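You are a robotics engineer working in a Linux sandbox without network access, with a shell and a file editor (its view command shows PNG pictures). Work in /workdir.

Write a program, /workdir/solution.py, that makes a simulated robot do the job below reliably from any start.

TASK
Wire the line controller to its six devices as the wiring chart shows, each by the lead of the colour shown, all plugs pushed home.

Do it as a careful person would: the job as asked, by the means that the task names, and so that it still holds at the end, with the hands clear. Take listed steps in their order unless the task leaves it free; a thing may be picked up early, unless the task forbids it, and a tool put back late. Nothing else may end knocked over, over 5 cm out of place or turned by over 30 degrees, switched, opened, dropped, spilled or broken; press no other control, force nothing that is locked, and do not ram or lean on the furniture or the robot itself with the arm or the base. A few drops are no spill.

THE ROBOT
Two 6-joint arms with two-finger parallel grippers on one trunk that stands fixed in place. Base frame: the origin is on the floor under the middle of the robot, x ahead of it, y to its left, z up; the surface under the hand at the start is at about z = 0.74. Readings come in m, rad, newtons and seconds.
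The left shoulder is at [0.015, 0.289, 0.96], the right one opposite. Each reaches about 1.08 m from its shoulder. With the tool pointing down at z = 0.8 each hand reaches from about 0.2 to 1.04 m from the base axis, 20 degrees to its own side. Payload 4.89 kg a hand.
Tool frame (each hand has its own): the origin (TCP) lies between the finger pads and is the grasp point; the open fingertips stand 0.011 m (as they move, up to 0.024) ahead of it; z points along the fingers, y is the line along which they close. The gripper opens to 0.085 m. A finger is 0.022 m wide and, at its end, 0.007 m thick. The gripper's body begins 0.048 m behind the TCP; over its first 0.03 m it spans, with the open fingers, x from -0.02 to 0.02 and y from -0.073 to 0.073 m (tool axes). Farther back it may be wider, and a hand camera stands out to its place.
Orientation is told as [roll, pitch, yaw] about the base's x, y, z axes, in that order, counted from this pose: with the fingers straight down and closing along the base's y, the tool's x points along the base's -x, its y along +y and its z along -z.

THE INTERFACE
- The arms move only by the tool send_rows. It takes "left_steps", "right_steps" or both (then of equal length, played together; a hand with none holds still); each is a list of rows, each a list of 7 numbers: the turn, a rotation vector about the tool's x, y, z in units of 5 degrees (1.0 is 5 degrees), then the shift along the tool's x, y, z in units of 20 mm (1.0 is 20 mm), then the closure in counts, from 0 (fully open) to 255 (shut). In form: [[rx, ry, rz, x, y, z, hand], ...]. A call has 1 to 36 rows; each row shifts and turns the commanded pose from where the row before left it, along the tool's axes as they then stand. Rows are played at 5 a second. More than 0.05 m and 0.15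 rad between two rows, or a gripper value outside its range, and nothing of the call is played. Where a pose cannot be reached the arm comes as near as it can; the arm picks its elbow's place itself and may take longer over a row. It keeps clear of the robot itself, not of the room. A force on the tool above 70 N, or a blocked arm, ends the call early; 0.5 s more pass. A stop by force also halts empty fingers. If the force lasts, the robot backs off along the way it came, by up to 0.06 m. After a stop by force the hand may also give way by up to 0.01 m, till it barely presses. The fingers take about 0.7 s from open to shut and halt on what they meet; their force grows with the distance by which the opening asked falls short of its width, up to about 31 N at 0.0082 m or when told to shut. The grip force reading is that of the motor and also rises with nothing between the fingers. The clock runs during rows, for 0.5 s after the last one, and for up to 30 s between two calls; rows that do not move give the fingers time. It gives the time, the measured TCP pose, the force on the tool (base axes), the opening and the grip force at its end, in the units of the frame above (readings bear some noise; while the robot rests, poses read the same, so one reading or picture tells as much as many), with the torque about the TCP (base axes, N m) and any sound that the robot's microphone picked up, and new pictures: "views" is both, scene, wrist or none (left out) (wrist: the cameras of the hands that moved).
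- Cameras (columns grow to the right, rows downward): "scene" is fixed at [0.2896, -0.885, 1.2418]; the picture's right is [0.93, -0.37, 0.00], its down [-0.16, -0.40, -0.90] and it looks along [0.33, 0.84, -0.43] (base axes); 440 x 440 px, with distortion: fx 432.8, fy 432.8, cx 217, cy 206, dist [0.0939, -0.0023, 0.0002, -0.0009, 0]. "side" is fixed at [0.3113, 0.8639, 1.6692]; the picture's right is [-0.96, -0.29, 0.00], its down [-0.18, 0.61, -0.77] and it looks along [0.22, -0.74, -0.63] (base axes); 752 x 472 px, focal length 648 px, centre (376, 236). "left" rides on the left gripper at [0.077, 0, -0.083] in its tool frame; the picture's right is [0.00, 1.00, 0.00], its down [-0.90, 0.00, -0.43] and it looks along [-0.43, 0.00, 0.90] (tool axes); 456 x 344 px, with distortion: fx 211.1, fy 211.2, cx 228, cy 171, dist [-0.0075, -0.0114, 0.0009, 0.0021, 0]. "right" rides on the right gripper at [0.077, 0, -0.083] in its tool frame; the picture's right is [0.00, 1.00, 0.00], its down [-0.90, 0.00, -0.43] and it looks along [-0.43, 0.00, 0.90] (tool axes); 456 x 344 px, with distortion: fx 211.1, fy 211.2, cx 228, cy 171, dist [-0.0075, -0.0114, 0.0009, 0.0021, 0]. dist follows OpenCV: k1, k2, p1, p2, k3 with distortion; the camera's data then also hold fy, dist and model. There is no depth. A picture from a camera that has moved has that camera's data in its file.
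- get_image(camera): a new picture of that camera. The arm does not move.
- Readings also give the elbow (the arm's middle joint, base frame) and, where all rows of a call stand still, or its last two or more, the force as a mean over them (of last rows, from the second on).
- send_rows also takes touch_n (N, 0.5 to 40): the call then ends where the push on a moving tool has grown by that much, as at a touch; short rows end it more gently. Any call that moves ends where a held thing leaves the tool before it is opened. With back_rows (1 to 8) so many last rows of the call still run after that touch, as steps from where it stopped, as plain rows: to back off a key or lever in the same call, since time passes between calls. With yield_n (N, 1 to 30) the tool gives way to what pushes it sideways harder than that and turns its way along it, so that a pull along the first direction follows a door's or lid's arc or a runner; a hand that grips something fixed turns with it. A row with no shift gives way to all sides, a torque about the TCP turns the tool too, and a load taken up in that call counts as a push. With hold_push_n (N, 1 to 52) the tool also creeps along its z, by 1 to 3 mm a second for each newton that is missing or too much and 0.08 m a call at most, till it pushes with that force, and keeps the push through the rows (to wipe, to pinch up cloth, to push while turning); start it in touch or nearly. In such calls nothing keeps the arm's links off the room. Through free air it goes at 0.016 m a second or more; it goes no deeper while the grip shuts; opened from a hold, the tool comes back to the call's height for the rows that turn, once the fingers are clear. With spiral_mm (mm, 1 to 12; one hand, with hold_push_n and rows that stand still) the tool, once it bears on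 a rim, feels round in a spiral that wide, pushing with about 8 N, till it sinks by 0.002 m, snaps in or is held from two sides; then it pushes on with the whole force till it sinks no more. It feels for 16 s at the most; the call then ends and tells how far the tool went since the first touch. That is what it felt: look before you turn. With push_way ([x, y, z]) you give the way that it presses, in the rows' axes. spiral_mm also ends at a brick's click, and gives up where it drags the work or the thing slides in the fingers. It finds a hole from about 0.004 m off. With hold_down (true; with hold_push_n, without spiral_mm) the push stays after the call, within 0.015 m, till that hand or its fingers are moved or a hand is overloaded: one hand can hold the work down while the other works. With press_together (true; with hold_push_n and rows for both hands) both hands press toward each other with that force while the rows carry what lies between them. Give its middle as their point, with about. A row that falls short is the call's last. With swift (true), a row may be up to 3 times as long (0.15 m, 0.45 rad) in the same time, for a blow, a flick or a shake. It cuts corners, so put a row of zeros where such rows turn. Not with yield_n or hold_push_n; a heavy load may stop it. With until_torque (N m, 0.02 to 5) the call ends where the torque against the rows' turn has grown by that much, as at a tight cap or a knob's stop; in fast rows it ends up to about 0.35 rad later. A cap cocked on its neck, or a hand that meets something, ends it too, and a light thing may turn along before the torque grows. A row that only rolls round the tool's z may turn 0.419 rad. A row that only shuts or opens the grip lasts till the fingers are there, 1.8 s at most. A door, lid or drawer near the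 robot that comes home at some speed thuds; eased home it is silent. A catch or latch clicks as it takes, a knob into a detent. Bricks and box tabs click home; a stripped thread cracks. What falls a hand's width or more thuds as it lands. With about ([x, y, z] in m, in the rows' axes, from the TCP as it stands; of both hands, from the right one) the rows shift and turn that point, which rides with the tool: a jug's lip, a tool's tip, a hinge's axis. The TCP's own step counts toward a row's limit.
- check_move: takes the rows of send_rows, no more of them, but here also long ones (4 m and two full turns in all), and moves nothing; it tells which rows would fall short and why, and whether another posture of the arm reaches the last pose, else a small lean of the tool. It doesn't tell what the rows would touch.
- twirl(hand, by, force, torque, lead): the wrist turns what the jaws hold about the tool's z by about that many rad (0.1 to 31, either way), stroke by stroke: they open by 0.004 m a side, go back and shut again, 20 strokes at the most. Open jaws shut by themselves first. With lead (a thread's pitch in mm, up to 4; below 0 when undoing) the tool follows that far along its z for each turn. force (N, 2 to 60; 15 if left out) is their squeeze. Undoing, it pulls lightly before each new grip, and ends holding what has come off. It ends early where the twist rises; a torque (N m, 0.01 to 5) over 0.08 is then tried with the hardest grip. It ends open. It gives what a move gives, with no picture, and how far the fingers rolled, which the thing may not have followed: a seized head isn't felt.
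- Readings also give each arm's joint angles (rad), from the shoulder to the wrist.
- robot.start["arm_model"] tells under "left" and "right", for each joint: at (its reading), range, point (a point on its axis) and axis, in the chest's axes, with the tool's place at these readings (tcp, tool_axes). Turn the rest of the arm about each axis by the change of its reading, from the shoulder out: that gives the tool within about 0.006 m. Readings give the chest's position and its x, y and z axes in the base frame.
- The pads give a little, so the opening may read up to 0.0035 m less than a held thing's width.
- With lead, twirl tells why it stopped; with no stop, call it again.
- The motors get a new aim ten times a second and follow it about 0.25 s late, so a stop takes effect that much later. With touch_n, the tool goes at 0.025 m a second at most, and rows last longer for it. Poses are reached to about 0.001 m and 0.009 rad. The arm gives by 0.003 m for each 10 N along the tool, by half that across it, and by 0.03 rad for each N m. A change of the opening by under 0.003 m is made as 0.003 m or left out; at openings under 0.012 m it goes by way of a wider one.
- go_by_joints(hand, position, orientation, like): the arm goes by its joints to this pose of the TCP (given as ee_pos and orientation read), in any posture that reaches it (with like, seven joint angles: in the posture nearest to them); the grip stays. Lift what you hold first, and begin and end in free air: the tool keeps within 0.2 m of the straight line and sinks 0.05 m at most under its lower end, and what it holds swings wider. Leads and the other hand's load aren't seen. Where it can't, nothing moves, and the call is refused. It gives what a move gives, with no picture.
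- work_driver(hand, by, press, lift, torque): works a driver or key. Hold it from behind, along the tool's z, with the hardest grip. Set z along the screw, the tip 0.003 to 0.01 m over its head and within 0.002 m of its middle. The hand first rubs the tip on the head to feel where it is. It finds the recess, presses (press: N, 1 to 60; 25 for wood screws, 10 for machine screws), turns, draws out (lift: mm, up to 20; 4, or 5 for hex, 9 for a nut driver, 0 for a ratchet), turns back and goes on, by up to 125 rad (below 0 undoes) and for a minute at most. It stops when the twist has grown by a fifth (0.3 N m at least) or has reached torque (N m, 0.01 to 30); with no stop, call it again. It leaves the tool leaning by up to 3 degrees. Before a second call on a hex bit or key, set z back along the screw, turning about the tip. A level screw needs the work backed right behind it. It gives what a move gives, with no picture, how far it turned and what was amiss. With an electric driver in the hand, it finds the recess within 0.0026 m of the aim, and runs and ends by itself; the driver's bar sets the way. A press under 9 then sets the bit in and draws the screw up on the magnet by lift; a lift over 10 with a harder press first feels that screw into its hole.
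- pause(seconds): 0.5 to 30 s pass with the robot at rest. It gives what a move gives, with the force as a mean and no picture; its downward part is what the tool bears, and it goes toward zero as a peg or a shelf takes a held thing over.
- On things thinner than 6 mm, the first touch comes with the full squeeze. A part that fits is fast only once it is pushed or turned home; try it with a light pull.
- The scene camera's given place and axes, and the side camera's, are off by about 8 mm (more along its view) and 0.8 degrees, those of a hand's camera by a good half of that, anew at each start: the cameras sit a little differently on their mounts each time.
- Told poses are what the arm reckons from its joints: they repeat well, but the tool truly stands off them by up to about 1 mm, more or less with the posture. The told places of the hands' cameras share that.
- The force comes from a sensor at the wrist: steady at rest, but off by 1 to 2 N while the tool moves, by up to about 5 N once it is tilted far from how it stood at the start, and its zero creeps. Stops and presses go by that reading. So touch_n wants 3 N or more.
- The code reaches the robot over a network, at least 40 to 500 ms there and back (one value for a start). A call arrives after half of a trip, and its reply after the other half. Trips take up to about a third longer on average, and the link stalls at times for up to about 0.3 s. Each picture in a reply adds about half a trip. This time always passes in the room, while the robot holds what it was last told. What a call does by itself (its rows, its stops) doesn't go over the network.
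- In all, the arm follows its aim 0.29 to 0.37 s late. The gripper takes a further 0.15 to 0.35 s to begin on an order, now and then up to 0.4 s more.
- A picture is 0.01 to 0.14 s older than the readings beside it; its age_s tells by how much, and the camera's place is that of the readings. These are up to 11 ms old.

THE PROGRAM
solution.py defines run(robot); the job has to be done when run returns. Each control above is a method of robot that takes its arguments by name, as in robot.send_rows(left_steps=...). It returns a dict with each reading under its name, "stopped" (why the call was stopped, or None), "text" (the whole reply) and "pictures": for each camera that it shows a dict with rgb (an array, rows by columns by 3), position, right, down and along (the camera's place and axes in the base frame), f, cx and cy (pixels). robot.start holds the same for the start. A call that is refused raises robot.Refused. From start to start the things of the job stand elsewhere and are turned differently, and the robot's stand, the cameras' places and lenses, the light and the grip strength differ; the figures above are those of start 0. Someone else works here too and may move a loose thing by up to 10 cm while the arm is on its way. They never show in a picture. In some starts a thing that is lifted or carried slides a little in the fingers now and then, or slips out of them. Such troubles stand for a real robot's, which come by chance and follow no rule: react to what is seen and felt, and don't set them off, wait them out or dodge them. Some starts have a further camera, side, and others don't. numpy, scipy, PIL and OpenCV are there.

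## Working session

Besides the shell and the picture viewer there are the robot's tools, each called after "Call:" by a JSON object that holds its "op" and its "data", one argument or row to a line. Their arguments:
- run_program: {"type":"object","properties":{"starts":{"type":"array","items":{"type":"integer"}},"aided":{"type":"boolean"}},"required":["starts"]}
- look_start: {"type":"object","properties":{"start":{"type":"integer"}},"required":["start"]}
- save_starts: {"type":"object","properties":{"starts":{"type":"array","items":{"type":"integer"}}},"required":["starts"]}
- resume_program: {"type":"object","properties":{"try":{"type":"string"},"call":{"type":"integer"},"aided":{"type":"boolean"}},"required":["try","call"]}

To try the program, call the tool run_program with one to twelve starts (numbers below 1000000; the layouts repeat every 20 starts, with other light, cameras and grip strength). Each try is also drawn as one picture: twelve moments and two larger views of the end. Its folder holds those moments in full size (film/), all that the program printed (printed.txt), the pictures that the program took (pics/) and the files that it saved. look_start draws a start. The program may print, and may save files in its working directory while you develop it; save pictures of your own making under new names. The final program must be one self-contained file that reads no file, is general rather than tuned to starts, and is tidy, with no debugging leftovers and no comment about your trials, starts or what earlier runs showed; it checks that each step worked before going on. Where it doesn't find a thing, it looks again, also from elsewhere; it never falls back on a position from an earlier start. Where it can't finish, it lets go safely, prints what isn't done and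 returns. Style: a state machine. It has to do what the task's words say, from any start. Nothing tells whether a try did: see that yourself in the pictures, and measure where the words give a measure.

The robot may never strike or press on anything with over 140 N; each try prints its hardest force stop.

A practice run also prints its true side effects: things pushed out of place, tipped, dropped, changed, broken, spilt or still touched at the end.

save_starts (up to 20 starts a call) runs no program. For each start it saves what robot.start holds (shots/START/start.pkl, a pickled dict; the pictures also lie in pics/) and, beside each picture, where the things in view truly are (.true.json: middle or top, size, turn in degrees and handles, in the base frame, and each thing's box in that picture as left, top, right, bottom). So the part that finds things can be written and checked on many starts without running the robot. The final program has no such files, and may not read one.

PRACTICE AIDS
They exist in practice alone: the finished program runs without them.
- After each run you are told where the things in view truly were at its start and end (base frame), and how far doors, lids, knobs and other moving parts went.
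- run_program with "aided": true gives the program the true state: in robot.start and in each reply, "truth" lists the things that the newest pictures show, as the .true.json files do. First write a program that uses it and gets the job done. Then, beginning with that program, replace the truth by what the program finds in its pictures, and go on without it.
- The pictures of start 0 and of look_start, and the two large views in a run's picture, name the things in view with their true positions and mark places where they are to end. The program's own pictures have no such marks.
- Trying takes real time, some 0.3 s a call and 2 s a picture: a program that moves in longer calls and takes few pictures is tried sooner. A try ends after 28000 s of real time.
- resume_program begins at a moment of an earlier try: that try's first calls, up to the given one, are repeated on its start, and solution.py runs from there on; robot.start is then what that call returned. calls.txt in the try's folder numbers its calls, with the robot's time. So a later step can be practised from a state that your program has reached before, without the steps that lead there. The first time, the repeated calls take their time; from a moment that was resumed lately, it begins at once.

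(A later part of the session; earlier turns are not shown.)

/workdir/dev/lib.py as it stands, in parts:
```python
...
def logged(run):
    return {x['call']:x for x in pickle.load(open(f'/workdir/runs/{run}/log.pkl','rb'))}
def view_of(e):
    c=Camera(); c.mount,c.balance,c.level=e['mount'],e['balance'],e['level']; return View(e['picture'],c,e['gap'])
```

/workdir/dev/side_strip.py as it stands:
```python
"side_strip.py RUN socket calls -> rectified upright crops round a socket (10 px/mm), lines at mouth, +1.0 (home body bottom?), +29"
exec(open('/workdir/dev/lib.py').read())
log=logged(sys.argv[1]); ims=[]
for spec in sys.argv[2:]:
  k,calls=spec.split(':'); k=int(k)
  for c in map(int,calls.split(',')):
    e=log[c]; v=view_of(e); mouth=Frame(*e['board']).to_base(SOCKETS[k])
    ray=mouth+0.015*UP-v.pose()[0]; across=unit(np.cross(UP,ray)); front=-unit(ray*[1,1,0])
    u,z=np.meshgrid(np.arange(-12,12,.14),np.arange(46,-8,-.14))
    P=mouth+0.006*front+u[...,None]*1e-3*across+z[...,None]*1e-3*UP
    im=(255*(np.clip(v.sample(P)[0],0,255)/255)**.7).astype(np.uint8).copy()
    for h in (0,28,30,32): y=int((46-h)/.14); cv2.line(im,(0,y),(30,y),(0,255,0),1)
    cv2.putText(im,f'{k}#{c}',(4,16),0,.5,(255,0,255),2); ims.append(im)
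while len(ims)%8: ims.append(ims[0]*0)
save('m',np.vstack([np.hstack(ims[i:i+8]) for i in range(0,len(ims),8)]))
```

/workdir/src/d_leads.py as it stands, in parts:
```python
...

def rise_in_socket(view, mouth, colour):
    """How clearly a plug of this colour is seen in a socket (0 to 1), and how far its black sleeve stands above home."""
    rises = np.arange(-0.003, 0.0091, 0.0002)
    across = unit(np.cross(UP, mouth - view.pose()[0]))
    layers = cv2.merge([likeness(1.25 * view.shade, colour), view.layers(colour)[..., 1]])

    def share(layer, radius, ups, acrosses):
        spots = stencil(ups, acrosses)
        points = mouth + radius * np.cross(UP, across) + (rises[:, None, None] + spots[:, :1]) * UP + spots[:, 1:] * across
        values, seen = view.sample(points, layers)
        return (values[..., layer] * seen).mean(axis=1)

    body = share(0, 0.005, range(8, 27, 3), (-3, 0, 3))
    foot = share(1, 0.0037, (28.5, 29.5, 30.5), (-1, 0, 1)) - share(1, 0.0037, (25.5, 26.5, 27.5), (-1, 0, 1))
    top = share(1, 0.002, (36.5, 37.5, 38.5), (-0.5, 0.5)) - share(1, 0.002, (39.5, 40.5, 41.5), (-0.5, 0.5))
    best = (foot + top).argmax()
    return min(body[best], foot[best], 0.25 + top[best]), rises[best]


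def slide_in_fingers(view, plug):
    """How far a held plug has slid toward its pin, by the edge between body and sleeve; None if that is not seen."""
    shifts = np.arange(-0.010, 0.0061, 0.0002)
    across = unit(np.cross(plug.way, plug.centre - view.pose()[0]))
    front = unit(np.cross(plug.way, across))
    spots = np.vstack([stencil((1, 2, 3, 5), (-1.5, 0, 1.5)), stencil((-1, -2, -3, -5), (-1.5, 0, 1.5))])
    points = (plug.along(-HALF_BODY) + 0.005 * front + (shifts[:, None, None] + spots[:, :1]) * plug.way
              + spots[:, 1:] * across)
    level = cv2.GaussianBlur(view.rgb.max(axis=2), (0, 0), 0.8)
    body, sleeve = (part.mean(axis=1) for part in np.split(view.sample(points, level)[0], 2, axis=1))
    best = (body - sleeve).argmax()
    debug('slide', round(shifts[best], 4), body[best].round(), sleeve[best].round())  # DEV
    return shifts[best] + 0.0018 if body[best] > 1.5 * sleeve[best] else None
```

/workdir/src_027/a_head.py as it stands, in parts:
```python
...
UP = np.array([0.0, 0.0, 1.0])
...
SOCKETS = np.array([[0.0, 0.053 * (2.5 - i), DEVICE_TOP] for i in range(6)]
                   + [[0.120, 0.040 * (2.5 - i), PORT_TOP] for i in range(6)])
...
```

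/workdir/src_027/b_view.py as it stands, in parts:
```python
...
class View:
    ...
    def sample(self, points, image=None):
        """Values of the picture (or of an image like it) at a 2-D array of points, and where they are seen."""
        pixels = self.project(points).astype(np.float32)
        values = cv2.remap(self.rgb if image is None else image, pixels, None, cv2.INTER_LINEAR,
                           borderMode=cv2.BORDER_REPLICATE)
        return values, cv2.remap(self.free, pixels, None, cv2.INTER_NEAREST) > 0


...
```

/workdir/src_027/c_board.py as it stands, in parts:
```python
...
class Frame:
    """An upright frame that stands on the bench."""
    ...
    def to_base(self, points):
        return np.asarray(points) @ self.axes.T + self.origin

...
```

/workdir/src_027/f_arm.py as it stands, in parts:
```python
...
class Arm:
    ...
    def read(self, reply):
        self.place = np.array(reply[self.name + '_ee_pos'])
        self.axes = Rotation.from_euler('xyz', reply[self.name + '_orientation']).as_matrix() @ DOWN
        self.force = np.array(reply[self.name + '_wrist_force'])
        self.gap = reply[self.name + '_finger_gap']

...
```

```bash
cd /workdir && cut -c1-260 runs/029_start213/log.txt | grep -v "view\b" | sed -E 's/stopped in row/STOP/; s/\(right hand\): the force on the tool//' | head -130
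```

```text
[0] == inspect orange right call 464
   #465 1025.8 r [ 0.5628 -0.0842  0.9255] y0 t-54 e[0.3 0.3 0.1] F[ 1.9  0.8 -1.1] g0.0853  
   #467 1028.3 r [ 0.5681 -0.1398  0.9252] y17 t-54 e[-0.2  0.4 -0.2] F[ 1.3  0.7 -2.7] g0.0853  
   #469 1030.8 r [ 0.5852 -0.1926  0.9257] y35 t-54 e[ 0.2 -0.1  0.3] F[ 1.2  0.7 -3.4] g0.0853  
   #471 1034.5 r [ 0.568  -0.0291  0.925 ] y-17 t-54 e[-0.1 -0.4 -0.4] F[2.3 1.1 0. ] g0.0853  
   #473 1037.0 r [0.584  0.0236 0.9254] y-34 t-54 e[-0.6 -0.   0. ] F[ 2.7 -0.4  1.1] g0.0853  
   #475 1039.9 r [ 0.5949 -0.0842  0.9534] y0 t-40 e[0.1 0.2 0. ] F[ 1.7  1.  -1.3] g0.0853  
   #477 1042.4 r [ 0.5992 -0.1302  0.9533] y17 t-40 e[ 0.   0.3 -0.1] F[ 0.9  1.2 -1.9] g0.0853  
   #479 1045.0 r [ 0.612  -0.1743  0.9539] y35 t-40 e[ 0.3 -0.2  0.5] F[ 0.9  0.7 -2.8] g0.0853  
   #481 1048.2 r [ 0.5989 -0.038   0.9525] y-17 t-40 e[-0.1  0.2 -0.9] F[ 1.6  0.6 -0.3] g0.0853  
   #483 1050.7 r [0.6114 0.0048 0.954 ] y-34 t-40 e[ 0.1 -0.6  0.6] F[ 1.7 -0.1  0.6] g0.0853  
[1051] note rises {2: [0.4, 0.2, 0.0, 0.6, 0.0, 0.8, 1.0, 0.8, 0.6, -0.2], 6: [0.4, -0.2, -0.4, 0.2, 0.4, 0.4, 0.6, -0.2], 0: [-0.2, -0.6, -0.8, -0.2, -0.4, -0.2, 0.0, -0.2, 0.2, 0.0], 7: [-0.2, -0.2, -0.2, 0.0, -0.4, -0.2, -1.0], 4: [3.8, 4.0, 3.8, 3.4, 3.2, 
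[1051] == next_plug orange right call 484
[1051] == reseat orange right call 484
[1051] note reseat 4 0.003900000000000003 [('right', -0.79), ('left', -0.79), ('right', -1.09), ('left', -1.09)]
   #485 1054.2 r [ 0.5634 -0.1637  0.8614] y0 t-45 e[-0.4  0.3 -0.1] F[ 2.   0.7 -0.6] g0.0266  
   #487 1058.7 r [ 0.6138 -0.1633  0.8121] y0 t-45 e[0.5 0.5 0.1] F[ 1.3  0.8 -1.2] g0.0266  
   #489 1061.5 r [ 0.6136 -0.1634  0.8121] y0 t-45 e[-0.2 -0.1  0. ] F[ 1.4  1.2 -1.2] g0.0115  
   #490 1065.5 r [ 0.6127 -0.1636  0.8073] y0 t-45 e[-0.6  0.2  6.2] F[-0.8 -1.3 13.8] g0.0119  
   #492 1067.1 r [ 0.6129 -0.1637  0.8075] y0 t-45 e[ 0.2 -0.1  0.2] F[1.6 0.4 1.3] g0.0119  
   #493 1069.4 r [ 0.6129 -0.1636  0.8066] y0 t-45 e[ 0.   0.1 -0.9] F[ 1.5  0.3 -1.2] g0.0266  
   #494 1071.9 r [ 0.5632 -0.1638  0.9864] y0 t-45 e[-0.2 -0.1  0.3] F[ 1.8  0.9 -1.3] g0.0266  
[1072] == next_plug orange right call 494
[1072] == inspect orange right call 494
   #495 1073.9 r [ 0.562  -0.0845  0.9253] y0 t-54 e[-0.5 -0.  -0.1] F[ 2.1  0.4 -1.1] g0.0853  
   #497 1076.4 r [ 0.5691 -0.1396  0.9255] y17 t-54 e[0.8 0.6 0.1] F[ 1.6  0.5 -3.1] g0.0853  
   #499 1078.9 r [ 0.5846 -0.1928  0.925 ] y35 t-54 e[-0.4 -0.3 -0.4] F[ 0.4  0.9 -3.4] g0.0853  
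   #501 1082.6 r [ 0.5681 -0.029   0.9253] y-17 t-54 e[ 0.  -0.3 -0.1] F[2.1 0.3 0.4] g0.0853  
   #503 1085.1 r [0.5847 0.0243 0.9258] y-34 t-54 e[0.1 0.7 0.4] F[2.7 0.2 1.3] g0.0853  
   #505 1088.0 r [ 0.5947 -0.085   0.9537] y0 t-40 e[-0.1 -0.6  0.3] F[ 1.6  0.6 -1.1] g0.0853  
   #507 1090.5 r [ 0.5994 -0.1302  0.9532] y17 t-40 e[ 0.2  0.3 -0.2] F[ 1.2  1.1 -2.1] g0.0853  
   #509 1093.0 r [ 0.6116 -0.174   0.9532] y35 t-40 e[-0.1  0.1 -0.2] F[ 0.8  0.7 -2.9] g0.0853  
   #511 1096.3 r [ 0.5993 -0.0388  0.9538] y-17 t-40 e[ 0.3 -0.6  0.4] F[1.9 0.1 0.2] g0.0853  
   #513 1098.8 r [0.6111 0.0054 0.9533] y-34 t-40 e[-0.2 -0.  -0.1] F[2.  0.3 0.9] g0.0853  
[1099] note rises {2: [0.4, 0.0, 0.4, 0.2, 0.2, 1.0, 0.8, 0.6, 0.4, 0.4], 6: [-0.2, 0.0, -0.2, 0.2, 0.4, 0.0, 0.0, 0.6], 0: [-0.4, -0.4, -1.0, -0.4, -0.2, -0.4, -0.6, -0.8, 0.2, 0.0], 7: [-0.6, -1.0, -0.2, -0.4, -0.4, -0.2, -0.6], 4: [0.0, 0.4, 0.6, 0.2, -0.2,
[1099] == next_plug orange right call 514
[1099] == finish orange right call 514
   #515 1103.0 r [ 0.7506 -0.0238  0.8991] y0 t0 e[0.6 0.2 0. ] F[ 0.6 -0.6 -0.4] g0.0263  
   #516 1106.9 r [ 0.7505 -0.0244  0.8298] y0 t0 e[ 0.5 -0.4  0.7] F[ 0.8 -0.9  3.6] g0.0263  
[1107] LIFT 7 touched False
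   #517 1109.3 r [ 0.75   -0.0245  0.8298] y0 t0 e[-0.5 -0.1  0. ] F[ 0.2 -2.3  3.7] g0.0119  
   #519 1112.6 r [ 0.7569 -0.0151  0.8433] y0 t0 e[6.9 8.9 9.2] F[3.3 7.5 5.1] g0.0029 STOP 6  passed  ['heard: pop']
[1113] == recover orange right call 519
   #520 1116.5 r [ 0.7584 -0.0169  0.8357] y0 t-1 e[ 1.5 -1.8 -7.6] F[ 2.1 -7.5 -7.7] g0.023  
   #521 1118.5 r [ 0.7568 -0.0175  0.8361] y-0 t-1 e[ -1.6  -0.6 -39.6] F[ 4.7 -3.2 -1.4] g0.0223 STOP 6  passed  
[1118] == recover orange right call 521
   #522 1120.5 r [ 0.756  -0.0173  0.8369] y-0 t-2 e[ -0.8   0.2 -39.2] F[ 5.5 -1.9 -1.8] g0.0223 STOP 6  passed  
[1120] == recover orange right call 522
   #523 1122.5 r [ 0.7554 -0.0164  0.8397] y-0 t-3 e[ -0.6   0.9 -37.2] F[ 1.2 -0.7 -2.3] g0.022 STOP 6  passed  
[1122] == recover orange right call 523
   #524 1125.0 r [ 0.754  -0.0155  0.8788] y-0 t-3 e[-1.4  0.9 -0.9] F[ 0.1 -0.2 -1. ] g0.0202  
   #525 1126.7 r [ 0.754  -0.0155  0.8788] y-0 t-3 e[0. 0. 0.] F[ 0.1 -0.3 -1.2] g0.0202  
   #526 1127.9 r [ 0.7538 -0.0153  0.8894] y-0 t-3 e[-0.2  0.2  0.6] F[ 0.3 -0.4 -0.8] g0.0205  
[1128] == next_plug orange right call 526
[1128] == inspect orange right call 526
   #527 1131.2 r [ 0.5623 -0.0847  0.9253] y0 t-54 e[-0.2 -0.2 -0.1] F[ 1.6  0.8 -1.5] g0.0853  ['heard: thud']
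   #529 1133.8 r [ 0.5688 -0.1406  0.9258] y17 t-54 e[ 0.5 -0.4  0.4] F[ 1.2  0.5 -3. ] g0.0853  
   #531 1136.3 r [ 0.585  -0.1921  0.9254] y35 t-54 e[-0.   0.4  0. ] F[ 0.6  1.1 -3.5] g0.0853  
   #533 1140.0 r [ 0.5682 -0.0288  0.9246] y-17 t-54 e[ 0.1 -0.1 -0.8] F[2.2 0.5 0.6] g0.0853  
   #535 1142.5 r [0.5843 0.0241 0.9245] y-34 t-54 e[-0.3  0.5 -0.9] F[ 2.4 -0.1  1. ] g0.0853  
   #537 1145.5 r [ 0.5953 -0.0848  0.9546] y0 t-40 e[ 0.5 -0.4  1.2] F[ 1.4  1.1 -1.2] g0.0853  
   #539 1148.0 r [ 0.5986 -0.1298  0.9534] y17 t-40 e[-0.6  0.7  0. ] F[ 0.9  0.7 -2.3] g0.0853  
   #541 1150.5 r [ 0.612  -0.1746  0.9543] y35 t-40 e[ 0.3 -0.5  0.9] F[ 0.3  0.7 -3. ] g0.0853  
   #543 1153.9 r [ 0.5987 -0.038   0.9517] y-17 t-40 e[-0.3  0.2 -1.7] F[ 1.3  0.2 -0.5] g0.0853  
   #545 1156.4 r [0.6113 0.005  0.9536] y-34 t-40 e[ 0.  -0.4  0.2] F[1.7 0.  0.4] g0.0853  
[1156] note rises {2: [0.6, 0.4, 0.6, 0.6, -0.2, 1.2, 1.2, 1.0, 0.8, 0.4], 6: [-0.2, 0.0, 0.4, -0.4], 0: [-0.2, -1.0, -0.8, -0.2, -0.2, -0.2, -0.6, -0.2, 0.2, 0.2], 7: [], 4: [0.4, 0.6, 0.4, 0.6, -0.2, 0.6, 1.0, 1.4, 0.2, 0.4], 8: [1.2, 1.2, 1.4], 1: [-0.2, 0.
[1156] == next_plug orange right call 546
[1156] == finish orange right call 546
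   #547 1162.6 r [0.7501 0.016  0.8991] y90 t0 e[0.2 0.  0. ] F[ 0.1 -0.4 -0.2] g0.0263  
   #548 1166.5 r [0.7503 0.0155 0.8286] y90 t0 e[ 0.4 -0.5 -0.5] F[ 0.  -0.7 -0.2] g0.0263  
[1166] LIFT 6 touched False
   #549 1168.8 r [0.7498 0.0155 0.8287] y90 t0 e[-0.5  0.   0.1] F[-2.9 -0.7  0. ] g0.0119  
   #551 1171.7 r [0.7494 0.0158 0.8321] y90 t0 e[-0.5 -0.2 -4. ] F[-2.6 -1.4 -8.5] g0.0119  
[1172] LIFT 6 by 3.4 [-2.6 -1.4 -8.5] 0.0119
   #552 1174.6 r [0.7494 0.0158 0.8322] y90 t0 e[0.  0.  0.1] F[-0.1 -0.7 -0.4] g0.0266  
   #553 1177.2 r [0.7497 0.0171 1.0352] y90 t0 e[0.3 1.3 3. ] F[-0.3 -0.7 -0.6] g0.0266  
   #554 1181.7 r [ 0.7508 -0.1449  0.9005] y0 t0 e[ 0.6 -0.9  1.4] F[ 0.1 -0.8  0.1] g0.0266  
   #555 1185.7 r [ 0.7511 -0.1441  0.8304] y0 t0 e[ 0.9 -0.1  1.3] F[ 0.  -0.1  4.8] g0.0266  
[1186] LIFT 10 touched False
   #556 1187.8 r [ 0.7508 -0.1443  0.8301] y0 t0 e[-0.3 -0.2 -0.3] F[ 0.5 -2.7  4.6] g0.0119  
   #558 1190.4 r [ 0.7507 -0.144   0.8301] y0 t0 e[ 0.5  0.  -3. ] F[ 2.4 -2.4 -1.6] g0.0119  
[1190] LIFT 10 by 0.0 [ 2.4 -2.4 -1.6] 0.0119
   #559 1192.5 r [ 0.7502 -0.1433  0.8312] y0 t0 e[-0.5  0.7  1.1] F[0.  0.1 0.1] g0.0263  
   #560 1195.1 r [ 0.7494 -0.1426  1.0313] y0 t0 e[-0.8  0.7  0.1] F[-0.1 -0.6 -0.8] g0.0263  
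   #561 1198.4 r [ 0.5645 -0.1118  0.8574] y0 t-45 e[ 0.8 -0.8 -0.2] F[ 1.   0.3 -1.1] g0.0263  
   #562 1202.1 r [ 0.6144 -0.1109  0.8088] y0 t-45 e[ 1.2 -0.1  0.7] F[ 0.9  0.7 -1.3] g0.0263  
[1202] LIFT 3 touched False
   #563 1204.5 r [ 0.6142 -0.1109  0.8087] y0 t-45 e[-0.2  0.  -0.1] F[ 1.3  0.7 -1.1] g0.0119  
   #565 1207.7 r [ 0.613  -0.1104  0.8182] y0 t-45 e[-0.2  0.4 -0.9] F[ 1.4  0.7 -1.9] g0.0115  ['heard: pop']
[1208] LIFT 3 by 9.5 [ 1.4  0.7 -1.9] 0.0115
   #566 1209.9 r [ 0.613  -0.1105  0.8182] y0 t-45 e[ 0.  -0.1  0. ] F[ 1.4  0.8 -1.6] g0.0266  
   #567 1212.4 r [ 0.5634 -0.1101  0.9978] y0 t-45 e[-0.1  0.5  0.1] F[ 1.4  0.7 -1.6] g0.0266  
[1212] == next_plug orange right call 567
[1212] == inspect orange right call 567
   #568 1214.2 r [ 0.5624 -0.0845  0.9252] y0 t-54 e[-0.1 -0.  -0.2] F[ 1.6  0.9 -1.3] g0.0853  
   #570 1216.7 r [ 0.5688 -0.1404  0.926 ] y17 t-54 e[ 0.5 -0.2  0.6] F[ 1.2  1.2 -2.5] g0.0853  
   #572 1219.3 r [ 0.5846 -0.1923  0.9255] y35 t-54 e[-0.4  0.2  0.1] F[ 0.5  0.7 -3.6] g0.0853  
   #574 1223.0 r [ 0.5682 -0.0287  0.9247] y-17 t-54 e[ 0.1  0.  -0.7] F[ 2.5  0.7 -0.1] g0.0853  
   #576 1225.6 r [0.5843 0.024  0.9252] y-34 t-54 e[-0.3  0.4 -0.2] F[2.3 0.2 1.3] g0.0853  
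   #578 1228.6 r [ 0.595  -0.0852  0.9532] y0 t-40 e[ 0.2 -0.8 -0.2] F[ 1.   0.7 -1. ] g0.0853  
   #580 1231.1 r [ 0.5988 -0.1298  0.9539] y17 t-40 e[-0.4  0.7  0.5] F[ 0.8  0.8 -2.5] g0.0853  
   #582 1233.7 r [ 0.6118 -0.1748  0.9538] y35 t-40 e[ 0.1 -0.7  0.4] F[ 0.4  0.8 -2.9] g0.0853  
   #584 1237.0 r [ 0.5996 -0.0374  0.9523] y-17 t-40 e[ 0.6  0.8 -1.1] F[ 1.4  0.3 -0.3] g0.0853  
   #586 1239.6 r [0.6109 0.0053 0.9535] y-34 t-40 e[-0.4 -0.1  0.1] F[1.7 0.  0.8] g0.0853  
[1240] note rises {2: [0.2, 0.6, 0.0, 0.2, 0.0, 1.2, 1.4, 0.8, 0.8, 0.6], 6: [3.4, 3.6, 3.2, 3.4, 4.0, 4.6, 3.8, 4.2, 4.2, 4.0], 0: [-0.6, -0.6, -1.4, -0.2, -0.2, -0.4, -0.2, -0.2, -0.2, -0.4], 4: [0.2, 1.0, 0.4, 0.2, 0.4, 0.8, 1.2, 1.2, 0.4, 0.2], 8: [0.6, 1.
[1240] == next_plug orange right call 587
[1240] == reseat orange right call 587
[1240] note reseat 6 0.003900000000000003 [('right', 0.0), ('left', 0.0), ('right', -0.3), ('left', -0.3)]
   #588 1245.8 r [0.7496 0.016  0.9027] y90 t0 e[-0.3  0.  -0.3] F[ 0.1 -0.7 -0.7] g0.0266  
   #590 1250.0 r [0.7499 0.0157 0.8332] y90 t0 e[ 0.  -0.3  0.2] F[-0.2 -0.7  0.1] g0.0266  
   #592 1252.6 r [0.7496 0.0156 0.8331] y90 t0 e[-0.3 -0.1 -0.1] F[-1.4 -0.7  0. ] g0.0119  
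   #593 1256.5 r [0.7493 0.0161 0.8292] y90 t0 e[-0.6  0.1  7.1] F[-7.2 -2.1 13.3] g0.0115  
   #595 1258.2 r [0.7491 0.016  0.8292] y90 t0 e[-0.2 -0.1  0. ] F[-0.6 -0.5  0.2] g0.0115  
   #596 1260.3 r [0.7491 0.016  0.8293] y90 t0 e[0.  0.  0.1] F[ 0.  -0.7  0.1] g0.0266  
   #597 1262.9 r [0.7496 0.0174 1.0286] y90 t0 e[ 0.5  1.4 -0.7] F[ 0.2 -0.5 -0.8] g0.0266  
[1263] == next_plug orange right call 597
[1263] == inspect orange right call 597
   #598 1267.5 r [ 0.5626 -0.086   0.9266] y0 t-54 e[ 0.1 -1.5  1.2] F[ 1.6  0.6 -1.1] g0.085  
   #600 1270.0 r [ 0.5683 -0.1397  0.9261] y17 t-54 e[-0.   0.5  0.7] F[ 1.1  0.8 -3. ] g0.085  
   #602 1272.5 r [ 0.5854 -0.1929  0.9252] y35 t-54 e[ 0.4 -0.4 -0.2] F[ 0.5  0.8 -3.9] g0.085  
   #604 1276.3 r [ 0.568  -0.0288  0.9245] y-17 t-54 e[-0.1 -0.1 -0.9] F[1.9 0.4 0.2] g0.085  
   #606 1278.8 r [0.5843 0.0237 0.9255] y-34 t-54 e[-0.3  0.1  0.1] F[2.1 0.2 0.8] g0.085  
   #608 1281.8 r [ 0.5952 -0.0841  0.9535] y0 t-40 e[0.4 0.3 0.1] F[ 1.5  1.  -1.4] g0.085  
   #610 1284.3 r [ 0.5993 -0.1304  0.9543] y17 t-40 e[0.1 0.1 0.9] F[ 1.   1.1 -1.9] g0.085  
   #612 1286.8 r [ 0.6118 -0.1737  0.9531] y35 t-40 e[ 0.1  0.4 -0.3] F[ 0.6  0.6 -2.9] g0.085  
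   #614 1290.2 r [ 0.5987 -0.0388  0.9523] y-17 t-40 e[-0.3 -0.6 -1.1] F[ 1.5  0.3 -0.3] g0.085  
   #616 1292.7 r [0.6112 0.0059 0.9537] y-34 t-40 e[-0.1  0.5  0.3] F[1.9 0.2 0.4] g0.085  
[1293] note rises {2: [0.6, 0.0, 0.6, 0.4, 0.4, 1.0, 0.8, 0.8, 1.0, 0.0], 6: [0.4, -0.2, 0.4, 0.4, 0.4, 0.6, 0.2, 0.2, 0.8, 1.0], 0: [-0.6, -0.6, -0.6, -0.6, 0.0, -0.2, -0.4, -0.6, 0.0, 0.0], 4: [0.6, 0.4, 0.2, 0.4, 0.2, 0.6, 1.0, 0.8, 0.6, 0.6], 8: [1.4, 0.6,
[1293] == next_plug orange right call 617
[1293] == finish orange right call 617
```

```bash
cd /workdir && cut -c1-260 runs/029_start213/log.txt | grep -v "view\b" | sed -E 's/stopped in row/STOP/; s/\(right hand\): the force on the tool//' | sed -n '131,146p'; grep "note rises" runs/029_start213/log.txt | python -c "
import sys,re,numpy as np
for l in sys.stdin:
    d=eval(l[l.index('{'):]); print(l[:7],' '.join(f'{k}:{np.median(v):.1f}/{len(v)}' if v else f'{k}:-' for k,v in sorted(d.items())))"; python dev/pic.py 3 1.0 029_start213:466,468,472,486,488,496,518,528,550,557,569,591
```

```text
   #618 1296.9 r [ 0.75   -0.0649  0.8989] y0 t0 e[-0.1 -0.9 -0.2] F[-0.1 -0.9 -0.5] g0.0263  
   #619 1300.6 r [ 0.7505 -0.0631  0.8291] y0 t0 e[0.4 0.9 0. ] F[-0.5  0.2  0.9] g0.0259  
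[1301] LIFT 8 touched False
   #620 1302.8 r [ 0.7507 -0.0632  0.8293] y0 t0 e[ 0.2 -0.1  0.2] F[-0.1 -0.3  0.3] g0.0119  
   #622 1306.0 r [ 0.7498 -0.064   0.8399] y0 t0 e[-0.3  0.  -0.2] F[ 0.  -0.8 -1.1] g0.0119  ['heard: pop']
[1306] LIFT 8 by 10.6 [ 0.  -0.8 -1.1] 0.0119
   #623 1308.4 r [ 0.7498 -0.0638  0.8399] y0 t0 e[0.  0.2 0. ] F[ 0.1  0.2 -1.1] g0.0263  
   #624 1310.9 r [ 0.75   -0.0627  1.0401] y0 t0 e[0.2 1.1 0.2] F[-0.3 -0.4 -0.9] g0.0266  
   #625 1315.5 r [ 0.7501 -0.1852  0.9001] y90 t0 e[-0.2 -1.2  1. ] F[-0.2 -0.8 -0.6] g0.0266  
   #626 1319.4 r [ 0.7498 -0.184   0.8295] y90 t0 e[-0.5  0.   0.4] F[ 0.7 -0.5  0.6] g0.0266  
[1319] LIFT 11 touched False
   #627 1321.7 r [ 0.7494 -0.1842  0.83  ] y90 t0 e[-0.4 -0.2  0.5] F[-2.6 -1.3  1. ] g0.0119  
   #629 1324.4 r [ 0.7495 -0.1841  0.83  ] y90 t0 e[-0.8 -0.1 -4.1] F[-2.4 -1.9 -6.8] g0.0119  
[1324] LIFT 11 by 0.0 [-2.4 -1.9 -6.8] 0.0119
   #630 1326.9 r [ 0.7495 -0.1841  0.8301] y90 t0 e[0.  0.  0.1] F[-0.2 -0.8  0.2] g0.0266  
   #631 1329.5 r [ 0.7509 -0.1831  1.033 ] y90 t0 e[1.4 1.  2.9] F[-0.1 -1.  -1.1] g0.0266  
[1051]  0:-0.2/10 1:0.5/10 2:0.5/10 3:-0.2/10 4:3.9/10 5:0.4/9 6:0.3/8 7:-0.2/7 8:- 9:0.2/5 10:0.3/8 11:-0.2/8
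[1099]  0:-0.4/10 1:0.2/10 2:0.4/10 3:0.2/10 4:0.5/10 5:0.3/10 6:0.0/8 7:-0.4/7 8:- 9:-0.2/5 10:-0.2/7 11:-0.4/9
[1156]  0:-0.2/10 1:0.2/10 2:0.6/10 3:0.1/10 4:0.5/10 5:0.2/9 6:-0.1/4 7:- 8:1.2/3 9:0.4/3 10:0.2/9 11:-0.2/9
[1240]  0:-0.3/10 1:0.1/10 2:0.6/10 3:- 4:0.4/10 5:0.2/9 6:3.9/10 8:0.6/3 9:0.2/1 10:-0.4/1 11:0.2/10
[1293]  0:-0.5/10 1:0.2/10 2:0.6/10 4:0.6/10 5:0.4/10 6:0.4/10 8:0.9/6 9:0.8/1 10:0.0/1 11:0.2/10
[1359]  0:-0.4/10 1:0.1/10 2:0.6/10 4:0.3/10 5:0.1/10 6:-0.2/10 8:- 9:0.3/8 10:-0.8/5 11:0.0/7
```

View /workdir/tmp/m.png

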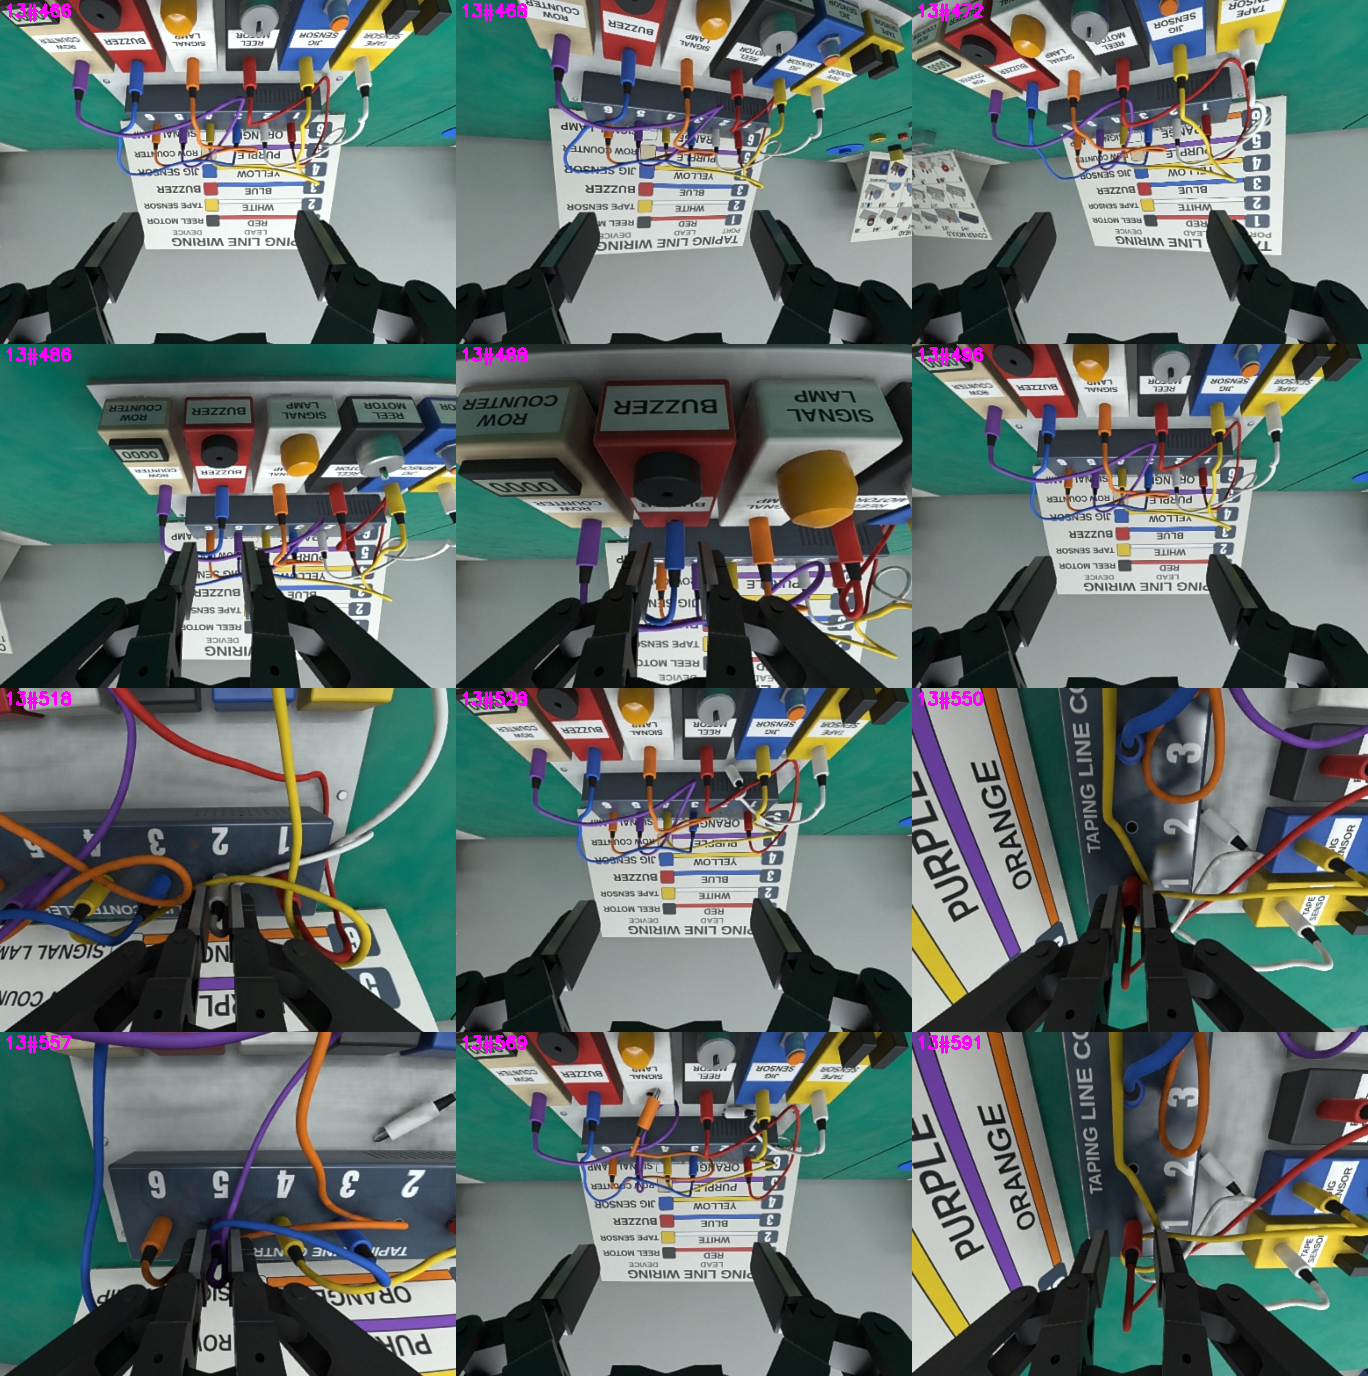

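```bash
cd /workdir && python dev/side_strip.py 029_start213 8:466,468,470,472,474,476,478,480 9:569,571,573,575 10:569,571,573,575 && python - <<'E'
exec(open('/workdir/dev/lib.py').read())
log=logged('029_start213')
src=open('src/d_leads.py').read(); i=src.index('def rise_in_socket'); j=src.index('def slide_in')
exec(src[i:j].replace('return min(body[best], foot[best], 0.25 + top[best]), rises[best]','return np.array([body[best],foot[best],top[best],rises[best]*1e3]).round(2)'))
for k,col,cs in ((8,'blue',range(466,485,2)),(9,'yellow',range(569,588,2)),(10,'purple',range(569,588,2)),(7,'white',range(528,547,2))):
    for c in cs:
        e=log[c]; v=view_of(e); m=Frame(*e['board']).to_base(SOCKETS[k]); print(k,c,rise_in_socket(v,m,col), v.sample([[m+.015*UP]],v.shade)[0].round(2).ravel())
E
```

```text
8 466 [0.99 0.72 0.   1.4 ] [0.25 0.5  1.06]
8 468 [ 0.47  0.    0.87 -3.  ] [0.87 0.62 1.27]
8 470 [ 0.76  0.29  0.   -3.  ] [0.2  0.39 0.85]
8 472 [1.  0.8 0.  1.8] [0.29 0.55 1.15]
8 474 [1.   0.69 0.   2.  ] [0.28 0.58 1.22]
8 476 [ 0.96  0.03  0.7  -2.4 ] [0.24 0.51 1.09]
8 478 [ 0.58  0.08  0.67 -2.2 ] [0.21 0.43 0.92]
8 480 [0.02 0.   0.01 4.4 ] [0.65 0.32 0.39]
8 482 [ 0.68  0.73 -0.01  3.6 ] [0.25 0.54 1.15]
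8 484 [0.7  0.78 0.   3.  ] [0.3  0.59 1.23]
9 569 [0.95 0.53 0.39 0.2 ] [1.16 0.9  0.2 ]
9 571 [0.98 0.35 0.62 0.2 ] [1.2  0.94 0.19]
9 573 [0.73 0.77 0.   6.8 ] [1.09 0.87 0.2 ]
9 575 [0.99 0.58 0.1  1.2 ] [1.23 0.99 0.22]
9 577 [0.99 0.56 0.13 1.  ] [1.25 1.01 0.21]
9 579 [0.75 0.61 0.   5.8 ] [1.18 0.92 0.21]
9 581 [ 0.85  0.    0.53 -2.6 ] [1.06 0.84 0.17]
9 583 [0.79 0.01 0.46 2.  ] [1.01 0.79 0.15]
9 585 [ 0.99  0.    0.74 -1.  ] [1.27 1.   0.21]
9 587 [ 0.86  0.01  0.77 -0.4 ] [1.37 1.08 0.23]
10 569 [ 0.94  0.44 -0.01  2.  ] [0.93 0.61 1.22]
10 571 [0.84 0.85 0.02 0.2 ] [0.52 0.3  0.74]
10 573 [ 0.74  0.78  0.44 -0.4 ] [0.48 0.29 0.72]
10 575 [0.86 0.15 0.03 4.4 ] [0.53 0.31 0.76]
10 577 [0.95 0.28 0.1  0.8 ] [0.6  0.33 0.82]
10 579 [0.7  0.76 0.06 7.2 ] [0.85 0.54 1.14]
10 581 [0.61 0.76 0.02 6.4 ] [0.48 0.29 0.7 ]
10 583 [0.59 0.85 0.1  5.2 ] [0.47 0.27 0.71]
10 585 [ 0.72  0.49 -0.03  8.6 ] [0.56 0.31 0.83]
10 587 [ 0.99  0.42 -0.13 -0.8 ] [0.64 0.38 0.89]
7 528 [ 0.72  0.    0.   -1.6 ] [0.56 0.56 0.56]
7 530 [ 0.73  0.    0.   -0.2 ] [1.67 1.63 1.61]
7 532 [ 0.47  0.    0.   -3.  ] [1.88 1.76 1.7 ]
7 534 [ 0.61  0.    0.   -1.2 ] [1.43 1.39 1.37]
7 536 [ 0.76  0.    0.   -3.  ] [1.59 1.54 1.52]
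7 538 [0.42 0.31 0.   2.8 ] [1.72 1.7  1.74]
7 540 [0.42 0.23 0.12 0.6 ] [1.49 1.46 1.52]
7 542 [ 0.1  0.   0.  -2. ] [0.63 0.72 0.85]
7 544 [0.39 0.27 0.02 3.2 ] [1.5  1.5  1.58]
7 546 [0.41 0.04 0.   7.2 ] [1.27 1.31 1.39]
```

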